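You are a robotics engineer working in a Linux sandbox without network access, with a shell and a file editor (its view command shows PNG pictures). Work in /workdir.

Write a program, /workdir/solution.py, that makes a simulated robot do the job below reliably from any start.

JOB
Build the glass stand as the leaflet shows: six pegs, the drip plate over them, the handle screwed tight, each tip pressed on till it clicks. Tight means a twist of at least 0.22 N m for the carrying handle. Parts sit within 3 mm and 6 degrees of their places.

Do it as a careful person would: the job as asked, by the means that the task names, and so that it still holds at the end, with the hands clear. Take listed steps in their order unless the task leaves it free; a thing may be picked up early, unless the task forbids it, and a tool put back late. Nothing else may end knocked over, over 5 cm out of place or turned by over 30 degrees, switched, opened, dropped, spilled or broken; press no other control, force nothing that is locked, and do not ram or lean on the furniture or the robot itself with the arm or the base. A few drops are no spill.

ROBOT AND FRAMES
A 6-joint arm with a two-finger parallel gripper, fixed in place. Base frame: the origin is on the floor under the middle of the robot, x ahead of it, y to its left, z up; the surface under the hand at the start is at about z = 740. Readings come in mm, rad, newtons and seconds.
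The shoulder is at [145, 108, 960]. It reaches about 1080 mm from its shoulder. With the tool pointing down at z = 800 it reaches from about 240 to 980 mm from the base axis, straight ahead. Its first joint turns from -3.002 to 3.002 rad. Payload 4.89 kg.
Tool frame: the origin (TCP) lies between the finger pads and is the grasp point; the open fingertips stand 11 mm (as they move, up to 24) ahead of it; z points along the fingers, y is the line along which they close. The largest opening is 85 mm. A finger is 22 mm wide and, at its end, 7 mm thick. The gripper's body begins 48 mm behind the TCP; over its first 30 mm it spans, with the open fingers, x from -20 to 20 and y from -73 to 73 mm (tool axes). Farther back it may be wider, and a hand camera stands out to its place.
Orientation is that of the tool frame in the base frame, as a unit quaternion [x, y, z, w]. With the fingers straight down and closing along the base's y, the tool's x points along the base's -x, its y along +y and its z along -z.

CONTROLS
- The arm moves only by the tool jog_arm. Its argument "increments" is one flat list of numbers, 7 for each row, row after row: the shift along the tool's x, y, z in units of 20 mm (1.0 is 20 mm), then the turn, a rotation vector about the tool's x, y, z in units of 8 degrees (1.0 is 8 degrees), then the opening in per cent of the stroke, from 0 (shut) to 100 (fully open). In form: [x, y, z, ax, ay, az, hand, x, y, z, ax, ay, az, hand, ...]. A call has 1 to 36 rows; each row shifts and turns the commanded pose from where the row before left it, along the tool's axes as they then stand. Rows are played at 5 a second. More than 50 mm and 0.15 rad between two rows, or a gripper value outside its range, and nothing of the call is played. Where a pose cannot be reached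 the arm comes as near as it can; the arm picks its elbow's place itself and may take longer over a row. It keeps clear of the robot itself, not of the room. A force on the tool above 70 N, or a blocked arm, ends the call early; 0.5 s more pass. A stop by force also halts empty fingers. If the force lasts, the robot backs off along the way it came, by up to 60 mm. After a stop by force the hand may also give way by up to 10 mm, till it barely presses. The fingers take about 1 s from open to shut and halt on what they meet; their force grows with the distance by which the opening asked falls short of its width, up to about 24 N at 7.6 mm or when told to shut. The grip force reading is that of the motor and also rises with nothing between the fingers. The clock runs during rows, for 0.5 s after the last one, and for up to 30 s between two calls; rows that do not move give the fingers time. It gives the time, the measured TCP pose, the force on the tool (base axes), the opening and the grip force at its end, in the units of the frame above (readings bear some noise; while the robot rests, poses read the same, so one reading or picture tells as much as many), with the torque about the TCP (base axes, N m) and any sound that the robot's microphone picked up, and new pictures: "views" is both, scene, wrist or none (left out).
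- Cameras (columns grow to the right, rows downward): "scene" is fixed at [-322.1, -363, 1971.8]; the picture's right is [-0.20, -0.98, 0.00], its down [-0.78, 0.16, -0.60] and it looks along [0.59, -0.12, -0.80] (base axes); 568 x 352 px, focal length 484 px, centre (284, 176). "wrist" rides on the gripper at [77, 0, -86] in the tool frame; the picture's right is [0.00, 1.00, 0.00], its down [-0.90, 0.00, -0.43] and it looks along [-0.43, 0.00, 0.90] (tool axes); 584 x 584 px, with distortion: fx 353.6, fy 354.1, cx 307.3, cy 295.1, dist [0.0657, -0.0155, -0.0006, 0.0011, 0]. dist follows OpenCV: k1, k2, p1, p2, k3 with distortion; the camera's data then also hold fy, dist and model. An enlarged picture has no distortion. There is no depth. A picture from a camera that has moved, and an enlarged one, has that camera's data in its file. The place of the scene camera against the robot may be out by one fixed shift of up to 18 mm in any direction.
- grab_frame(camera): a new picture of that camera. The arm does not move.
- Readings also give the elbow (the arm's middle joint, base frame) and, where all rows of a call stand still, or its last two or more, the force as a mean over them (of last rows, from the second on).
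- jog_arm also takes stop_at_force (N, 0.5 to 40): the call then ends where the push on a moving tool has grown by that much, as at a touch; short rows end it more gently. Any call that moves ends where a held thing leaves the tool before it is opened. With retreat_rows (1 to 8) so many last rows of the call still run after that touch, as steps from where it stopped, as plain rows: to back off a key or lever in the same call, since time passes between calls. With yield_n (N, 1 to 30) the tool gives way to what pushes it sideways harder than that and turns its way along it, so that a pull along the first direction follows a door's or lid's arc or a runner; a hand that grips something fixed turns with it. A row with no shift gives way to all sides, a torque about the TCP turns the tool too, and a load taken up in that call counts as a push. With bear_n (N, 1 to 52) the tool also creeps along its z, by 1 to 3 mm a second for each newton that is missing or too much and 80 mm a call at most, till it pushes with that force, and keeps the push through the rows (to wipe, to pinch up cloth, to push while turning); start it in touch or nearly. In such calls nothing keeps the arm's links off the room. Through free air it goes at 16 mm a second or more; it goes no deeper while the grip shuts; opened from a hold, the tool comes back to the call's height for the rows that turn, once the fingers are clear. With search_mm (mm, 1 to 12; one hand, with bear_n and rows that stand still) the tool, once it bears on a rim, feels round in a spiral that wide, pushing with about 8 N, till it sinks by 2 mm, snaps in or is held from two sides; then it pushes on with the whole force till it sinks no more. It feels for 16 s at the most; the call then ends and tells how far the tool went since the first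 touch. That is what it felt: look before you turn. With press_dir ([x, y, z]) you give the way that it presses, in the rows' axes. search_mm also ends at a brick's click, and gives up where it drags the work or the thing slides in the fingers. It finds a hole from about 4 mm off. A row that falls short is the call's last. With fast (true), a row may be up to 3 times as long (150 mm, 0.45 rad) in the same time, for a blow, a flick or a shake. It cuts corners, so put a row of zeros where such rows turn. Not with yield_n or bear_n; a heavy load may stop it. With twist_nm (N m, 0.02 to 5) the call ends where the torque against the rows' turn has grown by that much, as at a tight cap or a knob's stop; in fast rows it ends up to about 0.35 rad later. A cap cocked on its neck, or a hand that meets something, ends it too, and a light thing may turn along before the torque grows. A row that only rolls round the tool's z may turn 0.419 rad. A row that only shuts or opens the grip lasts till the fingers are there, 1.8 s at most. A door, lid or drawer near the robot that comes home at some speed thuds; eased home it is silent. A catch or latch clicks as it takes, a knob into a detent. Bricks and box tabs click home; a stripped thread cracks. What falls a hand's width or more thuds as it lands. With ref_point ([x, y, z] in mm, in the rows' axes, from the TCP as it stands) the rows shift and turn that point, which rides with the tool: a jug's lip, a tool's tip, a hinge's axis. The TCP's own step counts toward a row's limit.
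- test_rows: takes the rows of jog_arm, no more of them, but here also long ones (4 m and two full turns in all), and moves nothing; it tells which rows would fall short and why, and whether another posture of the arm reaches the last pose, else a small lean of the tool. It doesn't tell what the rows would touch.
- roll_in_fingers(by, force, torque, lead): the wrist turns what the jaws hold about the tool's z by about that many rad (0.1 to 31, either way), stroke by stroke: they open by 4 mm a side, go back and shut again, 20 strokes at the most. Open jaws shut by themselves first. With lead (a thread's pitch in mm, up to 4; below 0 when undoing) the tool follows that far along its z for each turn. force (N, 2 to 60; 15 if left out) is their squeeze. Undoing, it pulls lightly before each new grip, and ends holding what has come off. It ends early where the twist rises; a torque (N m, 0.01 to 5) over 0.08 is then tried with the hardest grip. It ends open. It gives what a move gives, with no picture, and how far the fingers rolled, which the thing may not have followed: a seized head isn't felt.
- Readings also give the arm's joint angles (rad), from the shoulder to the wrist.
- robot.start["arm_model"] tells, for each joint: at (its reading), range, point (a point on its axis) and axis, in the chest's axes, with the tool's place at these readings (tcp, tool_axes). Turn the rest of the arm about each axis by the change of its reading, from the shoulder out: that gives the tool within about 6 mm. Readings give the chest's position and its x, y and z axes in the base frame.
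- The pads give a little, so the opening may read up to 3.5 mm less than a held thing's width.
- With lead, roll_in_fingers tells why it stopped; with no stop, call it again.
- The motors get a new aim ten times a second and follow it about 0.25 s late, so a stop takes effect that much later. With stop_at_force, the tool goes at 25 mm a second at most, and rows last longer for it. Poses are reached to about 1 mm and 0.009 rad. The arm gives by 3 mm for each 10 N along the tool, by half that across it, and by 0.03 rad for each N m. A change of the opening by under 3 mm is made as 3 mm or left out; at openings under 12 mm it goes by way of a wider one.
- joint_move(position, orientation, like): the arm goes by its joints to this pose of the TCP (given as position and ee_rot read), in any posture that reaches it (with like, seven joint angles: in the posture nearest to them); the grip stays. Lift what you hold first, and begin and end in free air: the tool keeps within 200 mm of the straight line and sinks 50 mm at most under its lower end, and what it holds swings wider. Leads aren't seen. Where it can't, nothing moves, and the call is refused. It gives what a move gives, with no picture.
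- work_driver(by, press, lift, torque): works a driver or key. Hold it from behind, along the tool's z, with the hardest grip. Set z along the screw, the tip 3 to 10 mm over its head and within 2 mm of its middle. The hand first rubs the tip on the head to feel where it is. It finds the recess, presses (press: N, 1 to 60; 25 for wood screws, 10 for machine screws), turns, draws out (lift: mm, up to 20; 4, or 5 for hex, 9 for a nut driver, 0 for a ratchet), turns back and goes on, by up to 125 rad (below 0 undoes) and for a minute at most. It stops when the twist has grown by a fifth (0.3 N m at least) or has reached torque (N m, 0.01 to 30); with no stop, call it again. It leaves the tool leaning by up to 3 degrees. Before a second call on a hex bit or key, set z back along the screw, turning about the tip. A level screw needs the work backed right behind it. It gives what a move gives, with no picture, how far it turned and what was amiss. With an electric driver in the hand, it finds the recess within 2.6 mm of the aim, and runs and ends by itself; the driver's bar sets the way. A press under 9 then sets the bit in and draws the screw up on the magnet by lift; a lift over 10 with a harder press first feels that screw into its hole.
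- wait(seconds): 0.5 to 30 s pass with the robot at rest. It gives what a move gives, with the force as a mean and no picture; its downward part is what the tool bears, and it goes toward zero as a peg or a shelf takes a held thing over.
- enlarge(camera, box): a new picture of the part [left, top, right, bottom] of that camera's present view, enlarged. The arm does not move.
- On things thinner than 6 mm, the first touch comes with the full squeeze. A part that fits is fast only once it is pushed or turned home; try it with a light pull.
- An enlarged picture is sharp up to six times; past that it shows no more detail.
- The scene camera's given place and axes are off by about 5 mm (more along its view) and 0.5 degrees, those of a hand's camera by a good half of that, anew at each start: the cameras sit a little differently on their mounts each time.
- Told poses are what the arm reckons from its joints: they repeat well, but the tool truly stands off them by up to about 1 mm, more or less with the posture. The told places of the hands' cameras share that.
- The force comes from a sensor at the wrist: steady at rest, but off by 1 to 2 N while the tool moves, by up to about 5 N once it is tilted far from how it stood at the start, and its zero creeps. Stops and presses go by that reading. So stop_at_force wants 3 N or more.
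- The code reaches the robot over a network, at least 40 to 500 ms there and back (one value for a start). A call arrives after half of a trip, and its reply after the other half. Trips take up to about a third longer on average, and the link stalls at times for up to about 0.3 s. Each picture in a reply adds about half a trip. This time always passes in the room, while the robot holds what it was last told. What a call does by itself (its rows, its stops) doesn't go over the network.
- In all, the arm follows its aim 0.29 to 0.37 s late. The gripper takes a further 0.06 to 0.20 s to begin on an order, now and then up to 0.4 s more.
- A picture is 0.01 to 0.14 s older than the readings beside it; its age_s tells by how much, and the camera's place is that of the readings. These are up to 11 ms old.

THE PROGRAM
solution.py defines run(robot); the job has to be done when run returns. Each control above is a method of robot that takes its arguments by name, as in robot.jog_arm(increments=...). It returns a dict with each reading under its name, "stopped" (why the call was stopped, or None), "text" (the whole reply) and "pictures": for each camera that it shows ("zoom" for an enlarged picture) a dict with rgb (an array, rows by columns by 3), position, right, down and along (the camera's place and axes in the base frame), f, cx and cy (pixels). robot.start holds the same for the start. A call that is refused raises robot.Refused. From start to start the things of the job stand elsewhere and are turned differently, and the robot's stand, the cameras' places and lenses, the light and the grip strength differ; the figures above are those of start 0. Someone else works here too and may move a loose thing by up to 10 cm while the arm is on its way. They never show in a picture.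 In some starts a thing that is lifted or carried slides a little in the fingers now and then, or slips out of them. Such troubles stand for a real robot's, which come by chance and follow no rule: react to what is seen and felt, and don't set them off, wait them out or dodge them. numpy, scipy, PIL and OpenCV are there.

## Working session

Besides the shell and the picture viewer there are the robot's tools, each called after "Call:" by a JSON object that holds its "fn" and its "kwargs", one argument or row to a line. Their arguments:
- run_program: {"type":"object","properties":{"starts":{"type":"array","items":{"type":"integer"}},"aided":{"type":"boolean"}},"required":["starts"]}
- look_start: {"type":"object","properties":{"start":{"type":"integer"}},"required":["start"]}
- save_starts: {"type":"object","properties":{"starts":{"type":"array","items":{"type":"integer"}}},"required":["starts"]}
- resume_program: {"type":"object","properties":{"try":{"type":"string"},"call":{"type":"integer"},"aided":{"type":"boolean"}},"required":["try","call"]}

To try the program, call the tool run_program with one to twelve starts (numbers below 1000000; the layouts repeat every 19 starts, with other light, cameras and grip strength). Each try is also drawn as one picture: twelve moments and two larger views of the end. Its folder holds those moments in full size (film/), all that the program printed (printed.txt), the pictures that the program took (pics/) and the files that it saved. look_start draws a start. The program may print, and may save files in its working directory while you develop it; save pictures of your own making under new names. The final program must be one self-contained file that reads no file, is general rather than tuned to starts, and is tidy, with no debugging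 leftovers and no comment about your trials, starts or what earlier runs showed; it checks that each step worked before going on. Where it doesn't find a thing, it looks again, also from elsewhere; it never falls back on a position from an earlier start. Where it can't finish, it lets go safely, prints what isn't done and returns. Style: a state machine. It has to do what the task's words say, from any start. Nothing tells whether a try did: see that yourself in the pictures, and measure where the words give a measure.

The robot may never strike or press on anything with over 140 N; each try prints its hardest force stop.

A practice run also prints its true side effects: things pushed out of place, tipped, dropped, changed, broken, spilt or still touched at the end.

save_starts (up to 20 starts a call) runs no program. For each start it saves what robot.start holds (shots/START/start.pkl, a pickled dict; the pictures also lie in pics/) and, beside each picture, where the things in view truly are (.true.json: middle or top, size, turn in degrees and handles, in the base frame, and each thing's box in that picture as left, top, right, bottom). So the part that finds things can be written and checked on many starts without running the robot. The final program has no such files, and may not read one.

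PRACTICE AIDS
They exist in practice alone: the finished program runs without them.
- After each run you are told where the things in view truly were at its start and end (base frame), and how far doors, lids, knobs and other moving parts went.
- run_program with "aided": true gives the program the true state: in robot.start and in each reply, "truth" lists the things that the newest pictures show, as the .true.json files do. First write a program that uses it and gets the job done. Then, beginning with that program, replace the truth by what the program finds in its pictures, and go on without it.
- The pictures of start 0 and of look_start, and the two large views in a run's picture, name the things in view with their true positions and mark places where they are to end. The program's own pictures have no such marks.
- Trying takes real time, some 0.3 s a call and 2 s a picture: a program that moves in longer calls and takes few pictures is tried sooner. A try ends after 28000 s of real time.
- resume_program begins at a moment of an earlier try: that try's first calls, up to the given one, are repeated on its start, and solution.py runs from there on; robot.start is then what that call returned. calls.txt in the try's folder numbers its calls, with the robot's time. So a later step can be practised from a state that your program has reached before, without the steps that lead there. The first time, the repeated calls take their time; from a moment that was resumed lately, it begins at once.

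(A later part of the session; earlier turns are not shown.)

View /tmp/a.png

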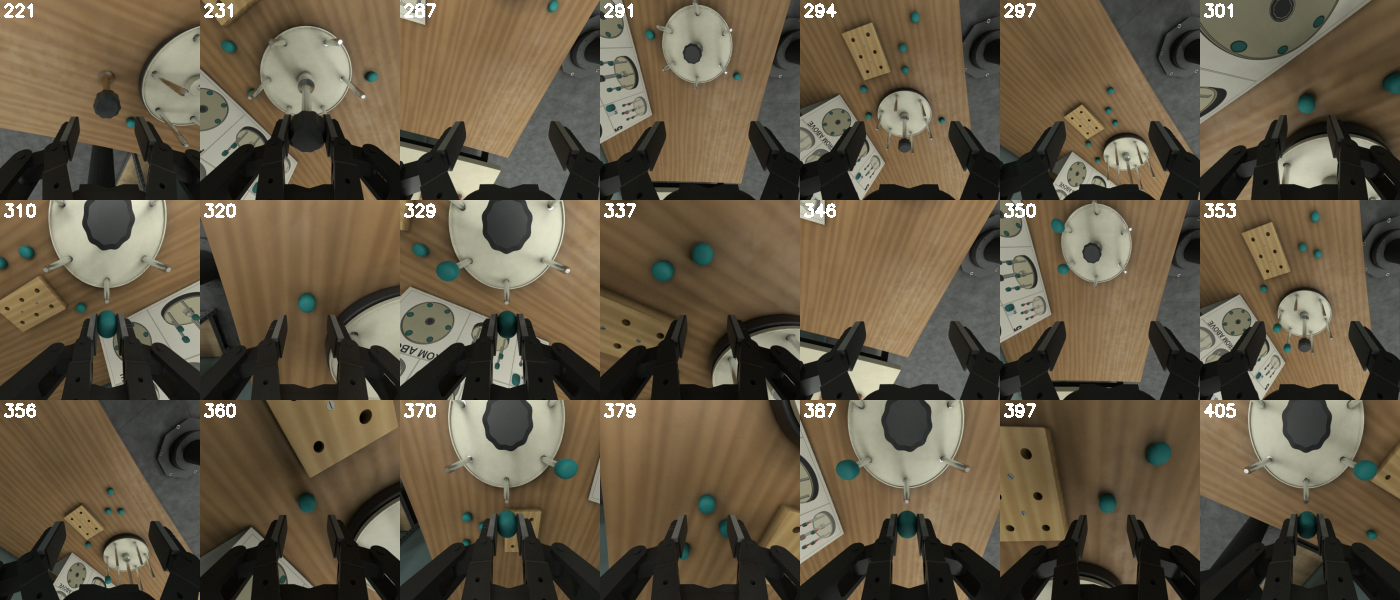

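Call:
{"fn": "run_program", "kwargs": {
  "starts": [252,253,254,255,256,257,258,259,260,261,262,263]
}}

```text
start 252: the program ran to its end; ended at 739 s after 379 calls; force stops 0; side effects: none; picture: runs/035_start252/film.png
truly, at the start (base frame, mm): chrome peg middle [433.0, -624.0, 813.0], turned -135.0 degrees; chrome peg middle [398.0, -660.0, 813.0], turned -135.0 degrees; chrome peg middle [363.0, -695.0, 813.0], turned -135.0 degrees; chrome peg middle [469.0, -660.0, 813.0], turned -135.0 degrees; chrome peg middle [433.0, -695.0, 813.0], turned -135.0 degrees; chrome peg middle [398.0, -730.0, 813.0], turned -135.0 degrees; drip plate middle [729.0, -203.0, 752.0], turned 37.0 degrees; carrying handle middle [434.0, -401.0, 758.0], turned -136.0 degrees; peg tip middle [185.0, -617.0, 750.0], turned 83.0 degrees; peg tip middle [529.0, -275.0, 750.0], turned -4.0 degrees; peg tip middle [317.0, -515.0, 750.0], turned -174.0 degrees; peg tip middle [417.0, -790.0, 750.0], turned 104.0 degrees; peg tip middle [326.0, -416.0, 750.0], turned -180.0 degrees; peg tip middle [244.0, -482.0, 750.0], turned -110.0 degrees
truly, at the end (base frame, mm): chrome peg middle [628.0, -402.0, 813.0], turned -135.0 degrees; chrome peg middle [651.0, -489.0, 813.0], turned -135.0 degrees; chrome peg middle [587.0, -552.0, 813.0], turned -135.0 degrees; chrome peg middle [541.0, -378.0, 813.0], turned -135.0 degrees; chrome peg middle [477.0, -442.0, 813.0], turned -135.0 degrees; chrome peg middle [500.0, -529.0, 813.0], turned -135.0 degrees; drip plate middle [565.0, -465.0, 778.0], turned 45.0 degrees; carrying handle middle [564.0, -465.0, 865.0], turned -145.0 degrees; peg tip middle [477.0, -442.0, 878.0], turned 174.0 degrees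; peg tip middle [651.0, -489.0, 878.0], turned -34.0 degrees; peg tip middle [628.0, -402.0, 878.0], turned -55.0 degrees; peg tip middle [541.0, -378.0, 878.0], turned -76.0 degrees; peg tip middle [587.0, -552.0, 878.0], turned 121.0 degrees; peg tip middle [500.0, -529.0, 878.0], turned 69.0 degrees
The handle is screwed down with 0.45 N m.
The glass stand is built.

start 253: the program ran to its end; ended at 812 s after 374 calls; force stops 0; side effects: none; picture: runs/035_start253/film.png
truly, at the start (base frame, mm): chrome peg middle [363.0, -695.0, 813.0], turned -135.0 degrees; chrome peg middle [328.0, -730.0, 813.0], turned -135.0 degrees; chrome peg middle [292.0, -766.0, 813.0], turned -135.0 degrees; chrome peg middle [398.0, -730.0, 813.0], turned -135.0 degrees; chrome peg middle [363.0, -766.0, 813.0], turned -135.0 degrees; chrome peg middle [328.0, -801.0, 813.0], turned -135.0 degrees; drip plate middle [791.0, -268.0, 752.0], turned -173.0 degrees; carrying handle middle [560.0, -371.0, 758.0], turned -44.0 degrees; peg tip middle [454.0, -374.0, 750.0], turned 163.0 degrees; peg tip middle [335.0, -615.0, 750.0], turned -51.0 degrees; peg tip middle [276.0, -655.0, 750.0], turned -32.0 degrees; peg tip middle [472.0, -723.0, 750.0], turned -49.0 degrees; peg tip middle [577.0, -665.0, 750.0], turned -59.0 degrees; peg tip middle [187.0, -660.0, 750.0], turned 110.0 degrees; glass stand base middle [494.0, -536.0, 771.0], turned -135.0 degrees
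truly, at the end (base frame, mm): chrome peg middle [558.0, -472.0, 813.0], turned -135.0 degrees; chrome peg middle [581.0, -559.0, 813.0], turned -135.0 degrees; chrome peg middle [517.0, -623.0, 813.0], turned -135.0 degrees; chrome peg middle [471.0, -449.0, 813.0], turned -135.0 degrees; chrome peg middle [407.0, -513.0, 813.0], turned -135.0 degrees; chrome peg middle [430.0, -599.0, 813.0], turned -135.0 degrees; drip plate middle [495.0, -536.0, 778.0], turned 165.0 degrees; carrying handle middle [494.0, -536.0, 865.0], turned 76.0 degrees; peg tip middle [581.0, -559.0, 878.0], turned -78.0 degrees; peg tip middle [430.0, -599.0, 878.0], turned -170.0 degrees; peg tip middle [407.0, -513.0, 878.0], turned 89.0 degrees; peg tip middle [558.0, -472.0, 878.0], turned 148.0 degrees; peg tip middle [517.0, -623.0, 878.0], turned 122.0 degrees; peg tip middle [471.0, -449.0, 878.0], turned 78.0 degrees
The handle is screwed down with 0.42 N m.
The glass stand is built.

start 254: the program ran to its end; ended at 1098 s after 476 calls; force stops 0; side effects: none; picture: runs/035_start254/film.png
truly, at the start (base frame, mm): chrome peg middle [398.0, -589.0, 813.0], turned -135.0 degrees; chrome peg middle [363.0, -624.0, 813.0], turned -135.0 degrees; chrome peg middle [328.0, -660.0, 813.0], turned -135.0 degrees; chrome peg middle [434.0, -624.0, 813.0], turned -135.0 degrees; chrome peg middle [398.0, -660.0, 813.0], turned -135.0 degrees; chrome peg middle [363.0, -695.0, 813.0], turned -135.0 degrees; drip plate middle [760.0, -218.0, 752.0], turned -48.0 degrees; carrying handle middle [410.0, -246.0, 752.0], turned 50.0 degrees; peg tip middle [253.0, -410.0, 750.0], turned -162.0 degrees; peg tip middle [139.0, -576.0, 750.0], turned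 31.0 degrees; peg tip middle [172.0, -716.0, 750.0], turned 53.0 degrees; peg tip middle [370.0, -378.0, 750.0], turned 179.0 degrees; peg tip middle [315.0, -404.0, 750.0], turned 54.0 degrees; peg tip middle [462.0, -575.0, 750.0], turned -7.0 degrees
truly, at the end (base frame, mm): chrome peg middle [592.0, -366.0, 813.0], turned -135.0 degrees; chrome peg middle [616.0, -453.0, 813.0], turned -135.0 degrees; chrome peg middle [553.0, -516.0, 813.0], turned -135.0 degrees; chrome peg middle [506.0, -343.0, 813.0], turned -135.0 degrees; chrome peg middle [442.0, -407.0, 813.0], turned -146.0 degrees; chrome peg middle [466.0, -493.0, 813.0], turned -135.0 degrees; drip plate middle [529.0, -429.0, 778.0], turned -75.0 degrees; carrying handle middle [529.0, -430.0, 865.0], turned 135.0 degrees; peg tip middle [466.0, -493.0, 878.0], turned 19.0 degrees; peg tip middle [506.0, -343.0, 878.0], turned -46.0 degrees; peg tip middle [442.0, -407.0, 878.0], turned 68.0 degrees; peg tip middle [553.0, -517.0, 878.0], turned 88.0 degrees; peg tip middle [592.0, -366.0, 878.0], turned 173.0 degrees; peg tip middle [616.0, -453.0, 878.0], turned -68.0 degrees
set_handle: the arm did not get where it was sent (stopped in row 6: the held thing left the tool; the commanded pose is now the measured one)
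choose: no handle was found
The handle is screwed down with 0.45 N m.
The glass stand is built.

start 255: the program ran to its end; ended at 954 s after 501 calls; force stops 0; side effects: none; picture: runs/035_start255/film.png
truly, at the start (base frame, mm): chrome peg middle [328.0, -518.0, 813.0], turned -135.0 degrees; chrome peg middle [292.0, -554.0, 813.0], turned -135.0 degrees; chrome peg middle [257.0, -589.0, 813.0], turned -135.0 degrees; chrome peg middle [363.0, -554.0, 813.0], turned -135.0 degrees; chrome peg middle [328.0, -589.0, 813.0], turned -135.0 degrees; chrome peg middle [292.0, -624.0, 813.0], turned -135.0 degrees; drip plate middle [610.0, -76.0, 752.0], turned -155.0 degrees; carrying handle middle [371.0, -207.0, 758.0], turned -1.0 degrees; peg tip middle [70.0, -588.0, 750.0], turned 72.0 degrees; peg tip middle [340.0, -683.0, 750.0], turned -137.0 degrees; peg tip middle [300.0, -288.0, 750.0], turned 171.0 degrees; peg tip middle [333.0, -446.0, 750.0], turned -72.0 degrees; peg tip middle [264.0, -336.0, 750.0], turned 29.0 degrees; peg tip middle [293.0, -402.0, 750.0], turned 53.0 degrees; glass stand base middle [458.0, -359.0, 771.0], turned -135.0 degrees
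truly, at the end (base frame, mm): chrome peg middle [522.0, -296.0, 813.0], turned -135.0 degrees; chrome peg middle [545.0, -382.0, 813.0], turned -135.0 degrees; chrome peg middle [481.0, -446.0, 813.0], turned -135.0 degrees; chrome peg middle [435.0, -272.0, 813.0], turned -135.0 degrees; chrome peg middle [371.0, -336.0, 813.0], turned -149.0 degrees; chrome peg middle [394.0, -423.0, 813.0], turned -134.0 degrees; drip plate middle [457.0, -359.0, 778.0], turned -135.0 degrees; carrying handle middle [458.0, -359.0, 865.0], turned 83.0 degrees; peg tip middle [371.0, -336.0, 878.0], turned -125.0 degrees; peg tip middle [435.0, -272.0, 878.0], turned 55.0 degrees; peg tip middle [522.0, -296.0, 878.0], turned -68.0 degrees; peg tip middle [545.0, -382.0, 878.0], turned -147.0 degrees; peg tip middle [394.0, -423.0, 878.0], turned -155.0 degrees; peg tip middle [481.0, -446.0, 878.0], turned -7.0 degrees
The handle is screwed down with 0.45 N m.
fetch: the tip is no longer where it was seen
fetch: there is no clear way
fetch: there is no clear way
The glass stand is built.

start 256: the program ran to its end; ended at 744 s after 381 calls; force stops 0; side effects: none; picture: runs/035_start256/film.png
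truly, at the start (base frame, mm): chrome peg middle [433.0, -554.0, 813.0], turned -135.0 degrees; chrome peg middle [398.0, -589.0, 813.0], turned -135.0 degrees; chrome peg middle [363.0, -624.0, 813.0], turned -135.0 degrees; chrome peg middle [469.0, -589.0, 813.0], turned -135.0 degrees; chrome peg middle [433.0, -624.0, 813.0], turned -135.0 degrees; chrome peg middle [398.0, -660.0, 813.0], turned -135.0 degrees; drip plate middle [664.0, -128.0, 752.0], turned -120.0 degrees; carrying handle middle [366.0, -280.0, 758.0], turned -152.0 degrees; peg tip middle [243.0, -456.0, 750.0], turned 104.0 degrees; peg tip middle [438.0, -795.0, 750.0], turned -4.0 degrees; peg tip middle [413.0, -339.0, 750.0], turned -148.0 degrees; peg tip middle [382.0, -410.0, 750.0], turned -50.0 degrees; peg tip middle [331.0, -535.0, 750.0], turned -163.0 degrees; glass stand base middle [564.0, -395.0, 771.0], turned -135.0 degrees
truly, at the end (base frame, mm): chrome peg middle [628.0, -331.0, 813.0], turned -135.0 degrees; chrome peg middle [651.0, -418.0, 813.0], turned -135.0 degrees; chrome peg middle [587.0, -481.0, 813.0], turned -135.0 degrees; chrome peg middle [541.0, -308.0, 813.0], turned -135.0 degrees; chrome peg middle [477.0, -371.0, 813.0], turned -135.0 degrees; chrome peg middle [500.0, -458.0, 813.0], turned -135.0 degrees; drip plate middle [564.0, -394.0, 778.0], turned -135.0 degrees; carrying handle middle [564.0, -394.0, 865.0], turned -152.0 degrees; peg tip middle [500.0, -458.0, 878.0], turned -72.0 degrees; peg tip middle [541.0, -308.0, 878.0], turned 47.0 degrees; peg tip middle [477.0, -371.0, 879.0], turned 8.0 degrees; peg tip middle [651.0, -418.0, 878.0], turned 167.0 degrees; peg tip middle [587.0, -481.0, 878.0], turned -110.0 degrees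; peg tip middle [628.0, -331.0, 878.0], turned -27.0 degrees
The handle is screwed down with 0.43 N m.
The glass stand is built.

start 257: the program ran to its end; ended at 746 s after 389 calls; force stops 0; side effects: none; picture: runs/035_start257/film.png
truly, at the start (base frame, mm): chrome peg middle [434.0, -624.0, 813.0], turned -135.0 degrees; chrome peg middle [398.0, -660.0, 813.0], turned -135.0 degrees; chrome peg middle [363.0, -695.0, 813.0], turned -135.0 degrees; chrome peg middle [469.0, -660.0, 813.0], turned -135.0 degrees; chrome peg middle [434.0, -695.0, 813.0], turned -135.0 degrees; chrome peg middle [398.0, -730.0, 813.0], turned -135.0 degrees; drip plate middle [796.0, -284.0, 752.0], turned -46.0 degrees; carrying handle middle [604.0, -185.0, 758.0], turned -87.0 degrees; peg tip middle [528.0, -727.0, 750.0], turned -21.0 degrees; peg tip middle [384.0, -572.0, 750.0], turned 56.0 degrees; peg tip middle [361.0, -482.0, 750.0], turned -166.0 degrees; peg tip middle [272.0, -631.0, 750.0], turned 78.0 degrees; peg tip middle [425.0, -377.0, 750.0], turned 15.0 degrees; peg tip middle [171.0, -592.0, 750.0], turned -155.0 degrees; glass stand base middle [564.0, -465.0, 771.0], turned -135.0 degrees
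truly, at the end (base frame, mm): chrome peg middle [628.0, -401.0, 813.0], turned -134.0 degrees; chrome peg middle [651.0, -488.0, 813.0], turned -134.0 degrees; chrome peg middle [588.0, -552.0, 813.0], turned -135.0 degrees; chrome peg middle [541.0, -378.0, 813.0], turned -135.0 degrees; chrome peg middle [478.0, -442.0, 813.0], turned -135.0 degrees; chrome peg middle [501.0, -529.0, 813.0], turned -134.0 degrees; drip plate middle [564.0, -464.0, 778.0], turned -75.0 degrees; carrying handle middle [564.0, -465.0, 865.0], turned -158.0 degrees; peg tip middle [501.0, -529.0, 878.0], turned 159.0 degrees; peg tip middle [628.0, -401.0, 878.0], turned 171.0 degrees; peg tip middle [588.0, -552.0, 878.0], turned 134.0 degrees; peg tip middle [541.0, -378.0, 878.0], turned 3.0 degrees; peg tip middle [651.0, -488.0, 878.0], turned 5.0 degrees; peg tip middle [478.0, -442.0, 878.0], turned -135.0 degrees
The handle is screwed down with 0.44 N m.
The glass stand is built.

start 258: the program ran to its end; ended at 810 s after 385 calls; force stops 0; side effects: none; picture: runs/035_start258/film.png
truly, at the start (base frame, mm): chrome peg middle [469.0, -518.0, 813.0], turned -135.0 degrees; chrome peg middle [434.0, -553.0, 813.0], turned -135.0 degrees; chrome peg middle [398.0, -589.0, 813.0], turned -135.0 degrees; chrome peg middle [504.0, -553.0, 813.0], turned -135.0 degrees; chrome peg middle [469.0, -589.0, 813.0], turned -135.0 degrees; chrome peg middle [434.0, -624.0, 813.0], turned -135.0 degrees; drip plate middle [862.0, -132.0, 752.0], turned 64.0 degrees; carrying handle middle [537.0, -212.0, 758.0], turned -5.0 degrees; peg tip middle [413.0, -333.0, 750.0], turned 124.0 degrees; peg tip middle [550.0, -530.0, 750.0], turned -89.0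 degrees; peg tip middle [592.0, -638.0, 750.0], turned -51.0 degrees; peg tip middle [410.0, -251.0, 750.0], turned 53.0 degrees; peg tip middle [689.0, -484.0, 750.0], turned 32.0 degrees; peg tip middle [530.0, -714.0, 750.0], turned -57.0 degrees; glass stand base middle [600.0, -359.0, 771.0], turned -135.0 degrees
truly, at the end (base frame, mm): chrome peg middle [663.0, -295.0, 813.0], turned -135.0 degrees; chrome peg middle [687.0, -382.0, 813.0], turned -135.0 degrees; chrome peg middle [623.0, -446.0, 813.0], turned -135.0 degrees; chrome peg middle [576.0, -272.0, 813.0], turned -135.0 degrees; chrome peg middle [512.0, -336.0, 813.0], turned -135.0 degrees; chrome peg middle [536.0, -423.0, 813.0], turned -135.0 degrees; drip plate middle [599.0, -359.0, 778.0], turned 45.0 degrees; carrying handle middle [600.0, -359.0, 865.0], turned 102.0 degrees; peg tip middle [663.0, -295.0, 878.0], turned -117.0 degrees; peg tip middle [623.0, -446.0, 878.0], turned 166.0 degrees; peg tip middle [576.0, -272.0, 878.0], turned -127.0 degrees; peg tip middle [536.0, -423.0, 878.0], turned -126.0 degrees; peg tip middle [687.0, -382.0, 878.0], turned -88.0 degrees; peg tip middle [512.0, -336.0, 878.0], turned -41.0 degrees
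The handle is screwed down with 0.43 N m.
The glass stand is built.

start 259: the program ran to its end; ended at 870 s after 400 calls; force stops 0; side effects: none; picture: runs/035_start259/film.png
truly, at the start (base frame, mm): chrome peg middle [363.0, -554.0, 813.0], turned -135.0 degrees; chrome peg middle [327.0, -589.0, 813.0], turned -135.0 degrees; chrome peg middle [292.0, -624.0, 813.0], turned -135.0 degrees; chrome peg middle [398.0, -589.0, 813.0], turned -135.0 degrees; chrome peg middle [363.0, -624.0, 813.0], turned -135.0 degrees; chrome peg middle [327.0, -660.0, 813.0], turned -135.0 degrees; drip plate middle [653.0, -159.0, 752.0], turned -147.0 degrees; carrying handle middle [278.0, -466.0, 758.0], turned 80.0 degrees; peg tip middle [442.0, -710.0, 750.0], turned -45.0 degrees; peg tip middle [371.0, -247.0, 750.0], turned -177.0 degrees; peg tip middle [211.0, -549.0, 750.0], turned 38.0 degrees; peg tip middle [151.0, -515.0, 750.0], turned -85.0 degrees; peg tip middle [168.0, -401.0, 750.0], turned 146.0 degrees; peg tip middle [324.0, -325.0, 750.0], turned 83.0 degrees
truly, at the end (base frame, mm): chrome peg middle [557.0, -331.0, 813.0], turned -135.0 degrees; chrome peg middle [580.0, -418.0, 813.0], turned -135.0 degrees; chrome peg middle [516.0, -482.0, 813.0], turned -145.0 degrees; chrome peg middle [470.0, -308.0, 813.0], turned -135.0 degrees; chrome peg middle [406.0, -371.0, 813.0], turned -135.0 degrees; chrome peg middle [430.0, -458.0, 813.0], turned -149.0 degrees; drip plate middle [493.0, -395.0, 778.0], turned -135.0 degrees; carrying handle middle [494.0, -395.0, 865.0], turned 92.0 degrees; peg tip middle [557.0, -331.0, 878.0], turned 64.0 degrees; peg tip middle [516.0, -482.0, 878.0], turned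 124.0 degrees; peg tip middle [430.0, -458.0, 878.0], turned -143.0 degrees; peg tip middle [407.0, -371.0, 878.0], turned -71.0 degrees; peg tip middle [470.0, -308.0, 878.0], turned 74.0 degrees; peg tip middle [580.0, -418.0, 878.0], turned 53.0 degrees
fetch: the fingers closed to 34.8 mm on the handle
The handle is screwed down with 0.45 N m.
The glass stand is built.

start 260: the program ran to its end; ended at 908 s after 375 calls; force stops 0; side effects: none; picture: runs/035_start260/film.png
truly, at the start (base frame, mm): chrome peg middle [363.0, -554.0, 813.0], turned -135.0 degrees; chrome peg middle [328.0, -589.0, 813.0], turned -135.0 degrees; chrome peg middle [292.0, -624.0, 813.0], turned -135.0 degrees; chrome peg middle [398.0, -589.0, 813.0], turned -135.0 degrees; chrome peg middle [363.0, -624.0, 813.0], turned -135.0 degrees; chrome peg middle [328.0, -660.0, 813.0], turned -135.0 degrees; drip plate middle [716.0, -102.0, 752.0], turned -179.0 degrees; carrying handle middle [563.0, -238.0, 815.0], turned -143.0 degrees; peg tip middle [450.0, -180.0, 750.0], turned -21.0 degrees; peg tip middle [217.0, -670.0, 750.0], turned -156.0 degrees; peg tip middle [325.0, -262.0, 750.0], turned 48.0 degrees; peg tip middle [155.0, -527.0, 750.0], turned 61.0 degrees; peg tip middle [292.0, -417.0, 750.0], turned 125.0 degrees; peg tip middle [161.0, -593.0, 750.0], turned -128.0 degrees; glass stand base middle [494.0, -394.0, 771.0], turned -135.0 degrees; leaflet middle [726.0, -553.0, 873.0], turned -151.0 degrees
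truly, at the end (base frame, mm): chrome peg middle [557.0, -331.0, 813.0], turned -135.0 degrees; chrome peg middle [580.0, -418.0, 813.0], turned -135.0 degrees; chrome peg middle [517.0, -481.0, 813.0], turned -135.0 degrees; chrome peg middle [470.0, -307.0, 813.0], turned -135.0 degrees; chrome peg middle [407.0, -371.0, 813.0], turned -135.0 degrees; chrome peg middle [430.0, -458.0, 813.0], turned -135.0 degrees; drip plate middle [493.0, -394.0, 778.0], turned 165.0 degrees; carrying handle middle [494.0, -394.0, 865.0], turned -143.0 degrees; peg tip middle [557.0, -331.0, 878.0], turned 100.0 degrees; peg tip middle [407.0, -371.0, 878.0], turned -140.0 degrees; peg tip middle [517.0, -481.0, 878.0], turned -11.0 degrees; peg tip middle [430.0, -458.0, 878.0], turned -118.0 degrees; peg tip middle [580.0, -418.0, 878.0], turned 95.0 degrees; peg tip middle [470.0, -307.0, 878.0], turned 158.0 degrees
The handle is screwed down with 0.48 N m.
The glass stand is built.

start 261: the program ran to its end; ended at 752 s after 371 calls; force stops 0; side effects: none; picture: runs/035_start261/film.png
truly, at the start (base frame, mm): chrome peg middle [434.0, -553.0, 813.0], turned -135.0 degrees; chrome peg middle [398.0, -589.0, 813.0], turned -135.0 degrees; chrome peg middle [363.0, -624.0, 813.0], turned -135.0 degrees; chrome peg middle [469.0, -589.0, 813.0], turned -135.0 degrees; chrome peg middle [434.0, -624.0, 813.0], turned -135.0 degrees; chrome peg middle [398.0, -660.0, 813.0], turned -135.0 degrees; drip plate middle [783.0, -129.0, 752.0], turned -50.0 degrees; carrying handle middle [696.0, -282.0, 758.0], turned 107.0 degrees; peg tip middle [233.0, -513.0, 750.0], turned 150.0 degrees; peg tip middle [317.0, -471.0, 750.0], turned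 40.0 degrees; peg tip middle [303.0, -364.0, 750.0], turned -167.0 degrees; peg tip middle [548.0, -595.0, 750.0], turned 168.0 degrees; peg tip middle [394.0, -276.0, 750.0], turned 105.0 degrees; peg tip middle [282.0, -418.0, 750.0], turned -72.0 degrees; glass stand base middle [564.0, -394.0, 771.0], turned -135.0 degrees
truly, at the end (base frame, mm): chrome peg middle [628.0, -331.0, 813.0], turned -135.0 degrees; chrome peg middle [651.0, -418.0, 813.0], turned -135.0 degrees; chrome peg middle [588.0, -481.0, 813.0], turned -135.0 degrees; chrome peg middle [541.0, -308.0, 813.0], turned -135.0 degrees; chrome peg middle [477.0, -371.0, 813.0], turned -135.0 degrees; chrome peg middle [501.0, -458.0, 813.0], turned -148.0 degrees; drip plate middle [564.0, -394.0, 778.0], turned -75.0 degrees; carrying handle middle [564.0, -394.0, 865.0], turned -152.0 degrees; peg tip middle [477.0, -371.0, 878.0], turned 152.0 degrees; peg tip middle [628.0, -331.0, 879.0], turned 158.0 degrees; peg tip middle [501.0, -458.0, 878.0], turned 13.0 degrees; peg tip middle [651.0, -418.0, 878.0], turned 139.0 degrees; peg tip middle [588.0, -481.0, 878.0], turned 45.0 degrees; peg tip middle [541.0, -308.0, 878.0], turned -143.0 degrees
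The handle is screwed down with 0.47 N m.
The glass stand is built.

start 262: the program ran to its end; ended at 771 s after 377 calls; force stops 0; side effects: none; picture: runs/035_start262/film.png
truly, at the start (base frame, mm): chrome peg middle [434.0, -624.0, 813.0], turned -135.0 degrees; chrome peg middle [398.0, -660.0, 813.0], turned -135.0 degrees; chrome peg middle [363.0, -695.0, 813.0], turned -135.0 degrees; chrome peg middle [469.0, -660.0, 813.0], turned -135.0 degrees; chrome peg middle [434.0, -695.0, 813.0], turned -135.0 degrees; chrome peg middle [398.0, -730.0, 813.0], turned -135.0 degrees; drip plate middle [775.0, -157.0, 752.0], turned 126.0 degrees; carrying handle middle [515.0, -266.0, 758.0], turned 87.0 degrees; peg tip middle [218.0, -656.0, 750.0], turned -126.0 degrees; peg tip middle [346.0, -417.0, 750.0], turned -156.0 degrees; peg tip middle [262.0, -554.0, 750.0], turned -144.0 degrees; peg tip middle [607.0, -640.0, 750.0], turned -14.0 degrees; peg tip middle [501.0, -728.0, 750.0], turned -173.0 degrees; peg tip middle [279.0, -674.0, 750.0], turned 45.0 degrees
truly, at the end (base frame, mm): chrome peg middle [628.0, -401.0, 813.0], turned -135.0 degrees; chrome peg middle [651.0, -488.0, 813.0], turned -135.0 degrees; chrome peg middle [588.0, -552.0, 813.0], turned -135.0 degrees; chrome peg middle [541.0, -378.0, 813.0], turned -135.0 degrees; chrome peg middle [478.0, -442.0, 813.0], turned -135.0 degrees; chrome peg middle [501.0, -528.0, 813.0], turned -135.0 degrees; drip plate middle [564.0, -465.0, 778.0], turned 105.0 degrees; carrying handle middle [564.0, -465.0, 865.0], turned -177.0 degrees; peg tip middle [478.0, -442.0, 878.0], turned -112.0 degrees; peg tip middle [588.0, -552.0, 878.0], turned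 143.0 degrees; peg tip middle [501.0, -528.0, 878.0], turned 35.0 degrees; peg tip middle [651.0, -488.0, 878.0], turned -43.0 degrees; peg tip middle [628.0, -401.0, 878.0], turned -54.0 degrees; peg tip middle [541.0, -378.0, 878.0], turned -30.0 degrees
The handle is screwed down with 0.43 N m.
The glass stand is built.

start 263: the program ran to its end; ended at 851 s after 388 calls; force stops 0; side effects: none; picture: runs/035_start263/film.png
truly, at the start (base frame, mm): chrome peg middle [434.0, -553.0, 813.0], turned -135.0 degrees; chrome peg middle [398.0, -589.0, 813.0], turned -135.0 degrees; chrome peg middle [363.0, -624.0, 813.0], turned -135.0 degrees; chrome peg middle [469.0, -589.0, 813.0], turned -135.0 degrees; chrome peg middle [434.0, -624.0, 813.0], turned -135.0 degrees; chrome peg middle [398.0, -660.0, 813.0], turned -135.0 degrees; drip plate middle [745.0, -101.0, 752.0], turned 148.0 degrees; carrying handle middle [459.0, -207.0, 758.0], turned 86.0 degrees; peg tip middle [228.0, -447.0, 750.0], turned -14.0 degrees; peg tip middle [689.0, -511.0, 750.0], turned -92.0 degrees; peg tip middle [368.0, -397.0, 750.0], turned -64.0 degrees; peg tip middle [428.0, -492.0, 750.0], turned -33.0 degrees; peg tip middle [492.0, -702.0, 750.0], turned -170.0 degrees
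truly, at the end (base frame, mm): chrome peg middle [628.0, -331.0, 813.0], turned -135.0 degrees; chrome peg middle [651.0, -418.0, 813.0], turned -135.0 degrees; chrome peg middle [588.0, -482.0, 813.0], turned -135.0 degrees; chrome peg middle [541.0, -307.0, 813.0], turned -134.0 degrees; chrome peg middle [478.0, -371.0, 813.0], turned -135.0 degrees; chrome peg middle [501.0, -458.0, 813.0], turned -135.0 degrees; drip plate middle [564.0, -395.0, 778.0], turned 165.0 degrees; carrying handle middle [565.0, -394.0, 865.0], turned -169.0 degrees; peg tip middle [477.0, -371.0, 878.0], turned -77.0 degrees; peg tip middle [541.0, -307.0, 878.0], turned -90.0 degrees; peg tip middle [588.0, -482.0, 878.0], turned 178.0 degrees; peg tip middle [628.0, -331.0, 878.0], turned 58.0 degrees; peg tip middle [651.0, -418.0, 878.0], turned -125.0 degrees; peg tip middle [501.0, -458.0, 878.0], turned 11.0 degrees
The handle is screwed down with 0.51 N m.
The glass stand is built.
```

```bash
cd /workdir; ls; wc -l solution.py; cmp solution.py old/solution_final1.py && echo same; ls runs/035; for s in 254 255 259; do d=$(ls -d runs/035/*${s}* | head -1); echo "== $d"; ls $d; cat $d/printed.txt; done
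```

```text
__pycache__
build.sh
dev.py
ed.py
ends.py
exp.sh
exp1.py
fin.py
lay.py
lg.sh
lib0.py
lib1.py
m1.png
m2.png
mc.py
montage.py
mounts.pkl
old
pics
runs
shots
solution.py
src
start0
t1.py
t10.py
t2.py
t3.py
t30.py
t31.py
t32.py
t33.py
t34.py
t35.py
t36.py
t37.py
t38.py
t4.py
t40.py
t41.py
t42.py
t43.py
t44.py
t45.py
t46.py
t47.py
t5.py
t50.py
t51.py
t52.py
t53.py
t54.py
t55.py
t56.py
t57.py
t58.py
t6.py
t60.py
t61.py
t62.py
t63.py
t64.py
t65.py
t66.py
t67.py
t68.py
t69.py
t7.py
t70.py
t71.py
t72.py
t73.py
t74.py
t75.py
t76.py
t77.py
t8.py
t80.py
t81.py
t82.py
t83.py
t84.py
t9.py
v1.png
vis0.py
1693 solution.py
same
== 
__pycache__
build.sh
dev.py
ed.py
ends.py
exp.sh
exp1.py
fin.py
lay.py
lg.sh
lib0.py
lib1.py
m1.png
m2.png
mc.py
montage.py
mounts.pkl
old
pics
runs
shots
solution.py
src
start0
t1.py
t10.py
t2.py
t3.py
t30.py
t31.py
t32.py
t33.py
t34.py
t35.py
t36.py
t37.py
t38.py
t4.py
t40.py
t41.py
t42.py
t43.py
t44.py
t45.py
t46.py
t47.py
t5.py
t50.py
t51.py
t52.py
t53.py
t54.py
t55.py
t56.py
t57.py
t58.py
t6.py
t60.py
t61.py
t62.py
t63.py
t64.py
t65.py
t66.py
t67.py
t68.py
t69.py
t7.py
t70.py
t71.py
t72.py
t73.py
t74.py
t75.py
t76.py
t77.py
t8.py
t80.py
t81.py
t82.py
t83.py
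t84.py
t9.py
v1.png
vis0.py
== 
__pycache__
build.sh
dev.py
ed.py
ends.py
exp.sh
exp1.py
fin.py
lay.py
lg.sh
lib0.py
lib1.py
m1.png
m2.png
mc.py
montage.py
mounts.pkl
old
pics
runs
shots
solution.py
src
start0
t1.py
t10.py
t2.py
t3.py
t30.py
t31.py
t32.py
t33.py
t34.py
t35.py
t36.py
t37.py
t38.py
t4.py
t40.py
t41.py
t42.py
t43.py
t44.py
t45.py
t46.py
t47.py
t5.py
t50.py
t51.py
t52.py
t53.py
t54.py
t55.py
t56.py
t57.py
t58.py
t6.py
t60.py
t61.py
t62.py
t63.py
t64.py
t65.py
t66.py
t67.py
t68.py
t69.py
t7.py
t70.py
t71.py
t72.py
t73.py
t74.py
t75.py
t76.py
t77.py
t8.py
t80.py
t81.py
t82.py
t83.py
t84.py
t9.py
v1.png
vis0.py
== 
__pycache__
build.sh
dev.py
ed.py
ends.py
exp.sh
exp1.py
fin.py
lay.py
lg.sh
lib0.py
lib1.py
m1.png
m2.png
mc.py
montage.py
mounts.pkl
old
pics
runs
shots
solution.py
src
start0
t1.py
t10.py
t2.py
t3.py
t30.py
t31.py
t32.py
t33.py
t34.py
t35.py
t36.py
t37.py
t38.py
t4.py
t40.py
t41.py
t42.py
t43.py
t44.py
t45.py
t46.py
t47.py
t5.py
t50.py
t51.py
t52.py
t53.py
t54.py
t55.py
t56.py
t57.py
t58.py
t6.py
t60.py
t61.py
t62.py
t63.py
t64.py
t65.py
t66.py
t67.py
t68.py
t69.py
t7.py
t70.py
t71.py
t72.py
t73.py
t74.py
t75.py
t76.py
t77.py
t8.py
t80.py
t81.py
t82.py
t83.py
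t84.py
t9.py
v1.png
vis0.pyls: cannot access 'runs/035': No such file or directory
ls: cannot access 'runs/035/*254*': No such file or directory
cat: /printed.txt: No such file or directory
ls: cannot access 'runs/035/*255*': No such file or directory
cat: /printed.txt: No such file or directory
ls: cannot access 'runs/035/*259*': No such file or directory
cat: /printed.txt: No such file or directory
```

```bash
cd /workdir; grep -n "open(\|pickle\|truth\|imwrite\|np.load\|np.save" solution.py; grep -n "^class \|^def \|^    def " solution.py | head -200
```

```text
34:class Trouble(Exception):
38:class NoWay(Trouble):
44:def heading(angle):
48:def bearing(vector):
52:def wrap(angle, period=2 * math.pi):
56:def at_height(point, z):
60:def apart(a, b):
65:def unit(vector):
69:def turn(vector):
73:def turn_of(matrix):
78:class Pose:
84:    def upright(point, yaw=0.0):
88:    def along(point, axis):
96:    def axis(self):
100:    def yaw(self):
104:    def lean(self):
107:    def at(self, height):
110:    def apply(self, points):
113:    def inverse(self):
116:    def __matmul__(self, other):
119:    def nudged(self, change, pivot=(0, 0, 0)):
125:def ring(radius, height, centre=(0, 0), count=36):
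131:def lathe(*profile, count=36):
142:class View:
145:    def __init__(self, picture, mount=None, hidden=()):
180:    def copy(self):
186:    def remount(self, mount):
190:    def hide(self, body):
197:    def hide_part(self, kind, pose):
202:    def project(self, points):
212:    def read(self, name, pixels):
218:    def sample(self, name, points):
222:def share(views, name, points, otherwise=math.nan):
229:class Piece:
243:def mark(points, feature, sense, count):
247:def outline(view, pose, pieces):
272:def find_edges(view, piece, spots, normals, span):
291:def fit_part(views, pieces, guess, doubt, pivot=0.0, spans=USUAL, mount_doubt=(0,) * 6):
302:    def posed(x):
310:    def misses(x, edges):
357:def rod_balls(radius, low, high):
363:def disc_balls(radius, low, high):
372:def moved(balls, pose):
377:class Kind:
391:    def likeness(self, views, pose):
408:class Thing:
413:    def balls(self):
417:    def middle(self):
421:    def upright(self):
431:def fingertip(width):
436:def box(x, y, z):
442:def hand_boxes(width):
453:def hand_cover(width):
459:class Stance:
470:    def angles(self):
474:    def pose(self):
479:    def shifted(self, by):
482:    def raised(self, by):
485:    def at_height(self, z):
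488:    def line_to(self, goal, length, angle, eased=False):
498:class Linkage:
501:    def __init__(self, start, stance):
511:    def forward(self, angles):
521:    def solve(self, stances):
545:    def ease(self, stances):
548:    def least_ease(self, start):
553:class Arm:
556:    def __init__(self, robot):
565:    def take(self, reply):
573:    def resume(self):
581:    def ease_off(self):
589:    def increments(self, stances):
596:    def play(self, stances, **options):
607:    def can_follow(self, goals):
611:    def move(self, *goals, pace=1.0):
622:    def settle(self, goal, point):
630:    def feel(self, z, force=5, step=4):
634:    def bear(self, force, rows=4, **options):
638:    def set_opening(self, opening):
642:    def look(self, camera="wrist"):
651:class Grid:
654:    def __init__(self, centre, half, cell):
659:    def cut(self, views, name, z):
665:    def distance(self, point):
668:    def places(self, mask):
671:    def disc(self, outer, inner=-1):
676:    def mean(self, cut, outer, inner=-1, least=0.6):
683:    def peaks(self, score, least, spacing, most):
693:def wheel_spots(views, grid, table, kind):
701:def find_wheel(views, grid, table, kind):
718:def find_wood(views, grid, table):
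730:def find_leaflet(views, grid, table, unknown, base):
739:    def front(angle):
753:def leaflet_balls(corners):
760:def holder_balls(places, table):
768:def fit_resting(views, kind, guess, spans=USUAL):
779:def fit_tip(views, place, table):
781:    def alone(guess):
793:def best_fits(kind, fits):
803:def blob(views, grid, look, z, radius, gap):
808:def find_pegs(views, grid, table, allowed):
817:def shaft_score(views, pose):
819:    def strip(*offsets):
825:def find_handles(views, grid, table, allowed):
827:    def knobs(z):
830:    def borne_out(pose):
842:def find_tips(views, grid, table, allowed):
849:class Bench:
852:    def __init__(self):
864:    def vacant(self, kind):
867:    def needed(self):
871:    def seat(self, kind, place=0):
876:    def misses(self, thing):
880:    def doubtful(self, thing):
883:    def short_of(self, kind):
887:    def obstacles(self, without=None):
900:    def travel_floor(self):
905:    def stand_shape(self):
920:    def follow_stand(self, views, error):
931:    def find_stand(self, views):
942:    def inspect(self, views):
960:    def chart(self, views):
991:    def note_holder(self, places):
1003:def yaws_at(place, step=math.pi / 12, first=0.0):
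1009:def lowest(tool, boxes):
1014:class Grip:
1022:    def stance(self, pose, floor, yaw, tilt=0.0, bank=0.0):
1029:    def can_stand(self, tilt):
1042:def grasps(thing, table):
1063:def upright_tilt(hold):
1068:def placing(hold, foot, yaw):
1081:def ball_gap(some, others):
1087:def hand_gap(tool, boxes, balls):
1094:class Planner:
1097:    def __init__(self, linkage, bench):
1101:    def arm_gaps(self, stances, balls, least_ease=0.0):
1109:    def failures(self, stance):
1113:    def rank(self, options, width, yaw, hover, without=None):
1128:    def ways_to_take(self, thing, yaw):
1135:    def places_to_leave(self, thing, hold, away):
1159:    def route(self, start, goal, width, load):
1198:class State(Enum):
1217:class Step:
1240:class Job:
1243:    def __init__(self, robot):
1254:    def run(self):
1264:    def after_trouble(self, state):
1275:    def report(self):
1286:    def travel(self, stances, hover=0.0, opening=None):
1301:    def view_from(self, place, height, yaw):
1308:    def views_from(self, stations):
1318:    def rise(self):
1329:    def touch(self, top):
1338:    def push_to_click(self, seated):
1348:    def holding(self):
1351:    def check_hold(self):
1355:    def let_go(self, opening=None):
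1360:    def look_at_hold(self):
1381:    def bring(self, options, hover):
1395:    def lower(self, stance, step, insist):
1419:    def plate_yaw(self):
1423:    def insert(self, place, yaws):
1445:    def ways_to_take(self, thing):
1448:    def approach(self, thing):
1466:    def reach_round(self, thing, stance):
1473:    def close_on(self, thing, grip):
1485:    def take_knob(self, yaw):
1495:    def screw(self, yaw):
1507:    def put_back(self):
1522:    def locate(self):
1538:    def calibrate(self):
1553:    def survey(self):
1574:    def choose(self):
1591:    def fetch(self):
1604:    def set_down(self):
1620:    def set_peg(self):
1627:    def set_plate(self):
1632:    def set_handle(self):
1638:    def tighten(self):
1658:    def set_tip(self):
1671:    def press_home(self):
1683:    def recover(self):
1687:    def leave(self):
1692:def run(robot):
```

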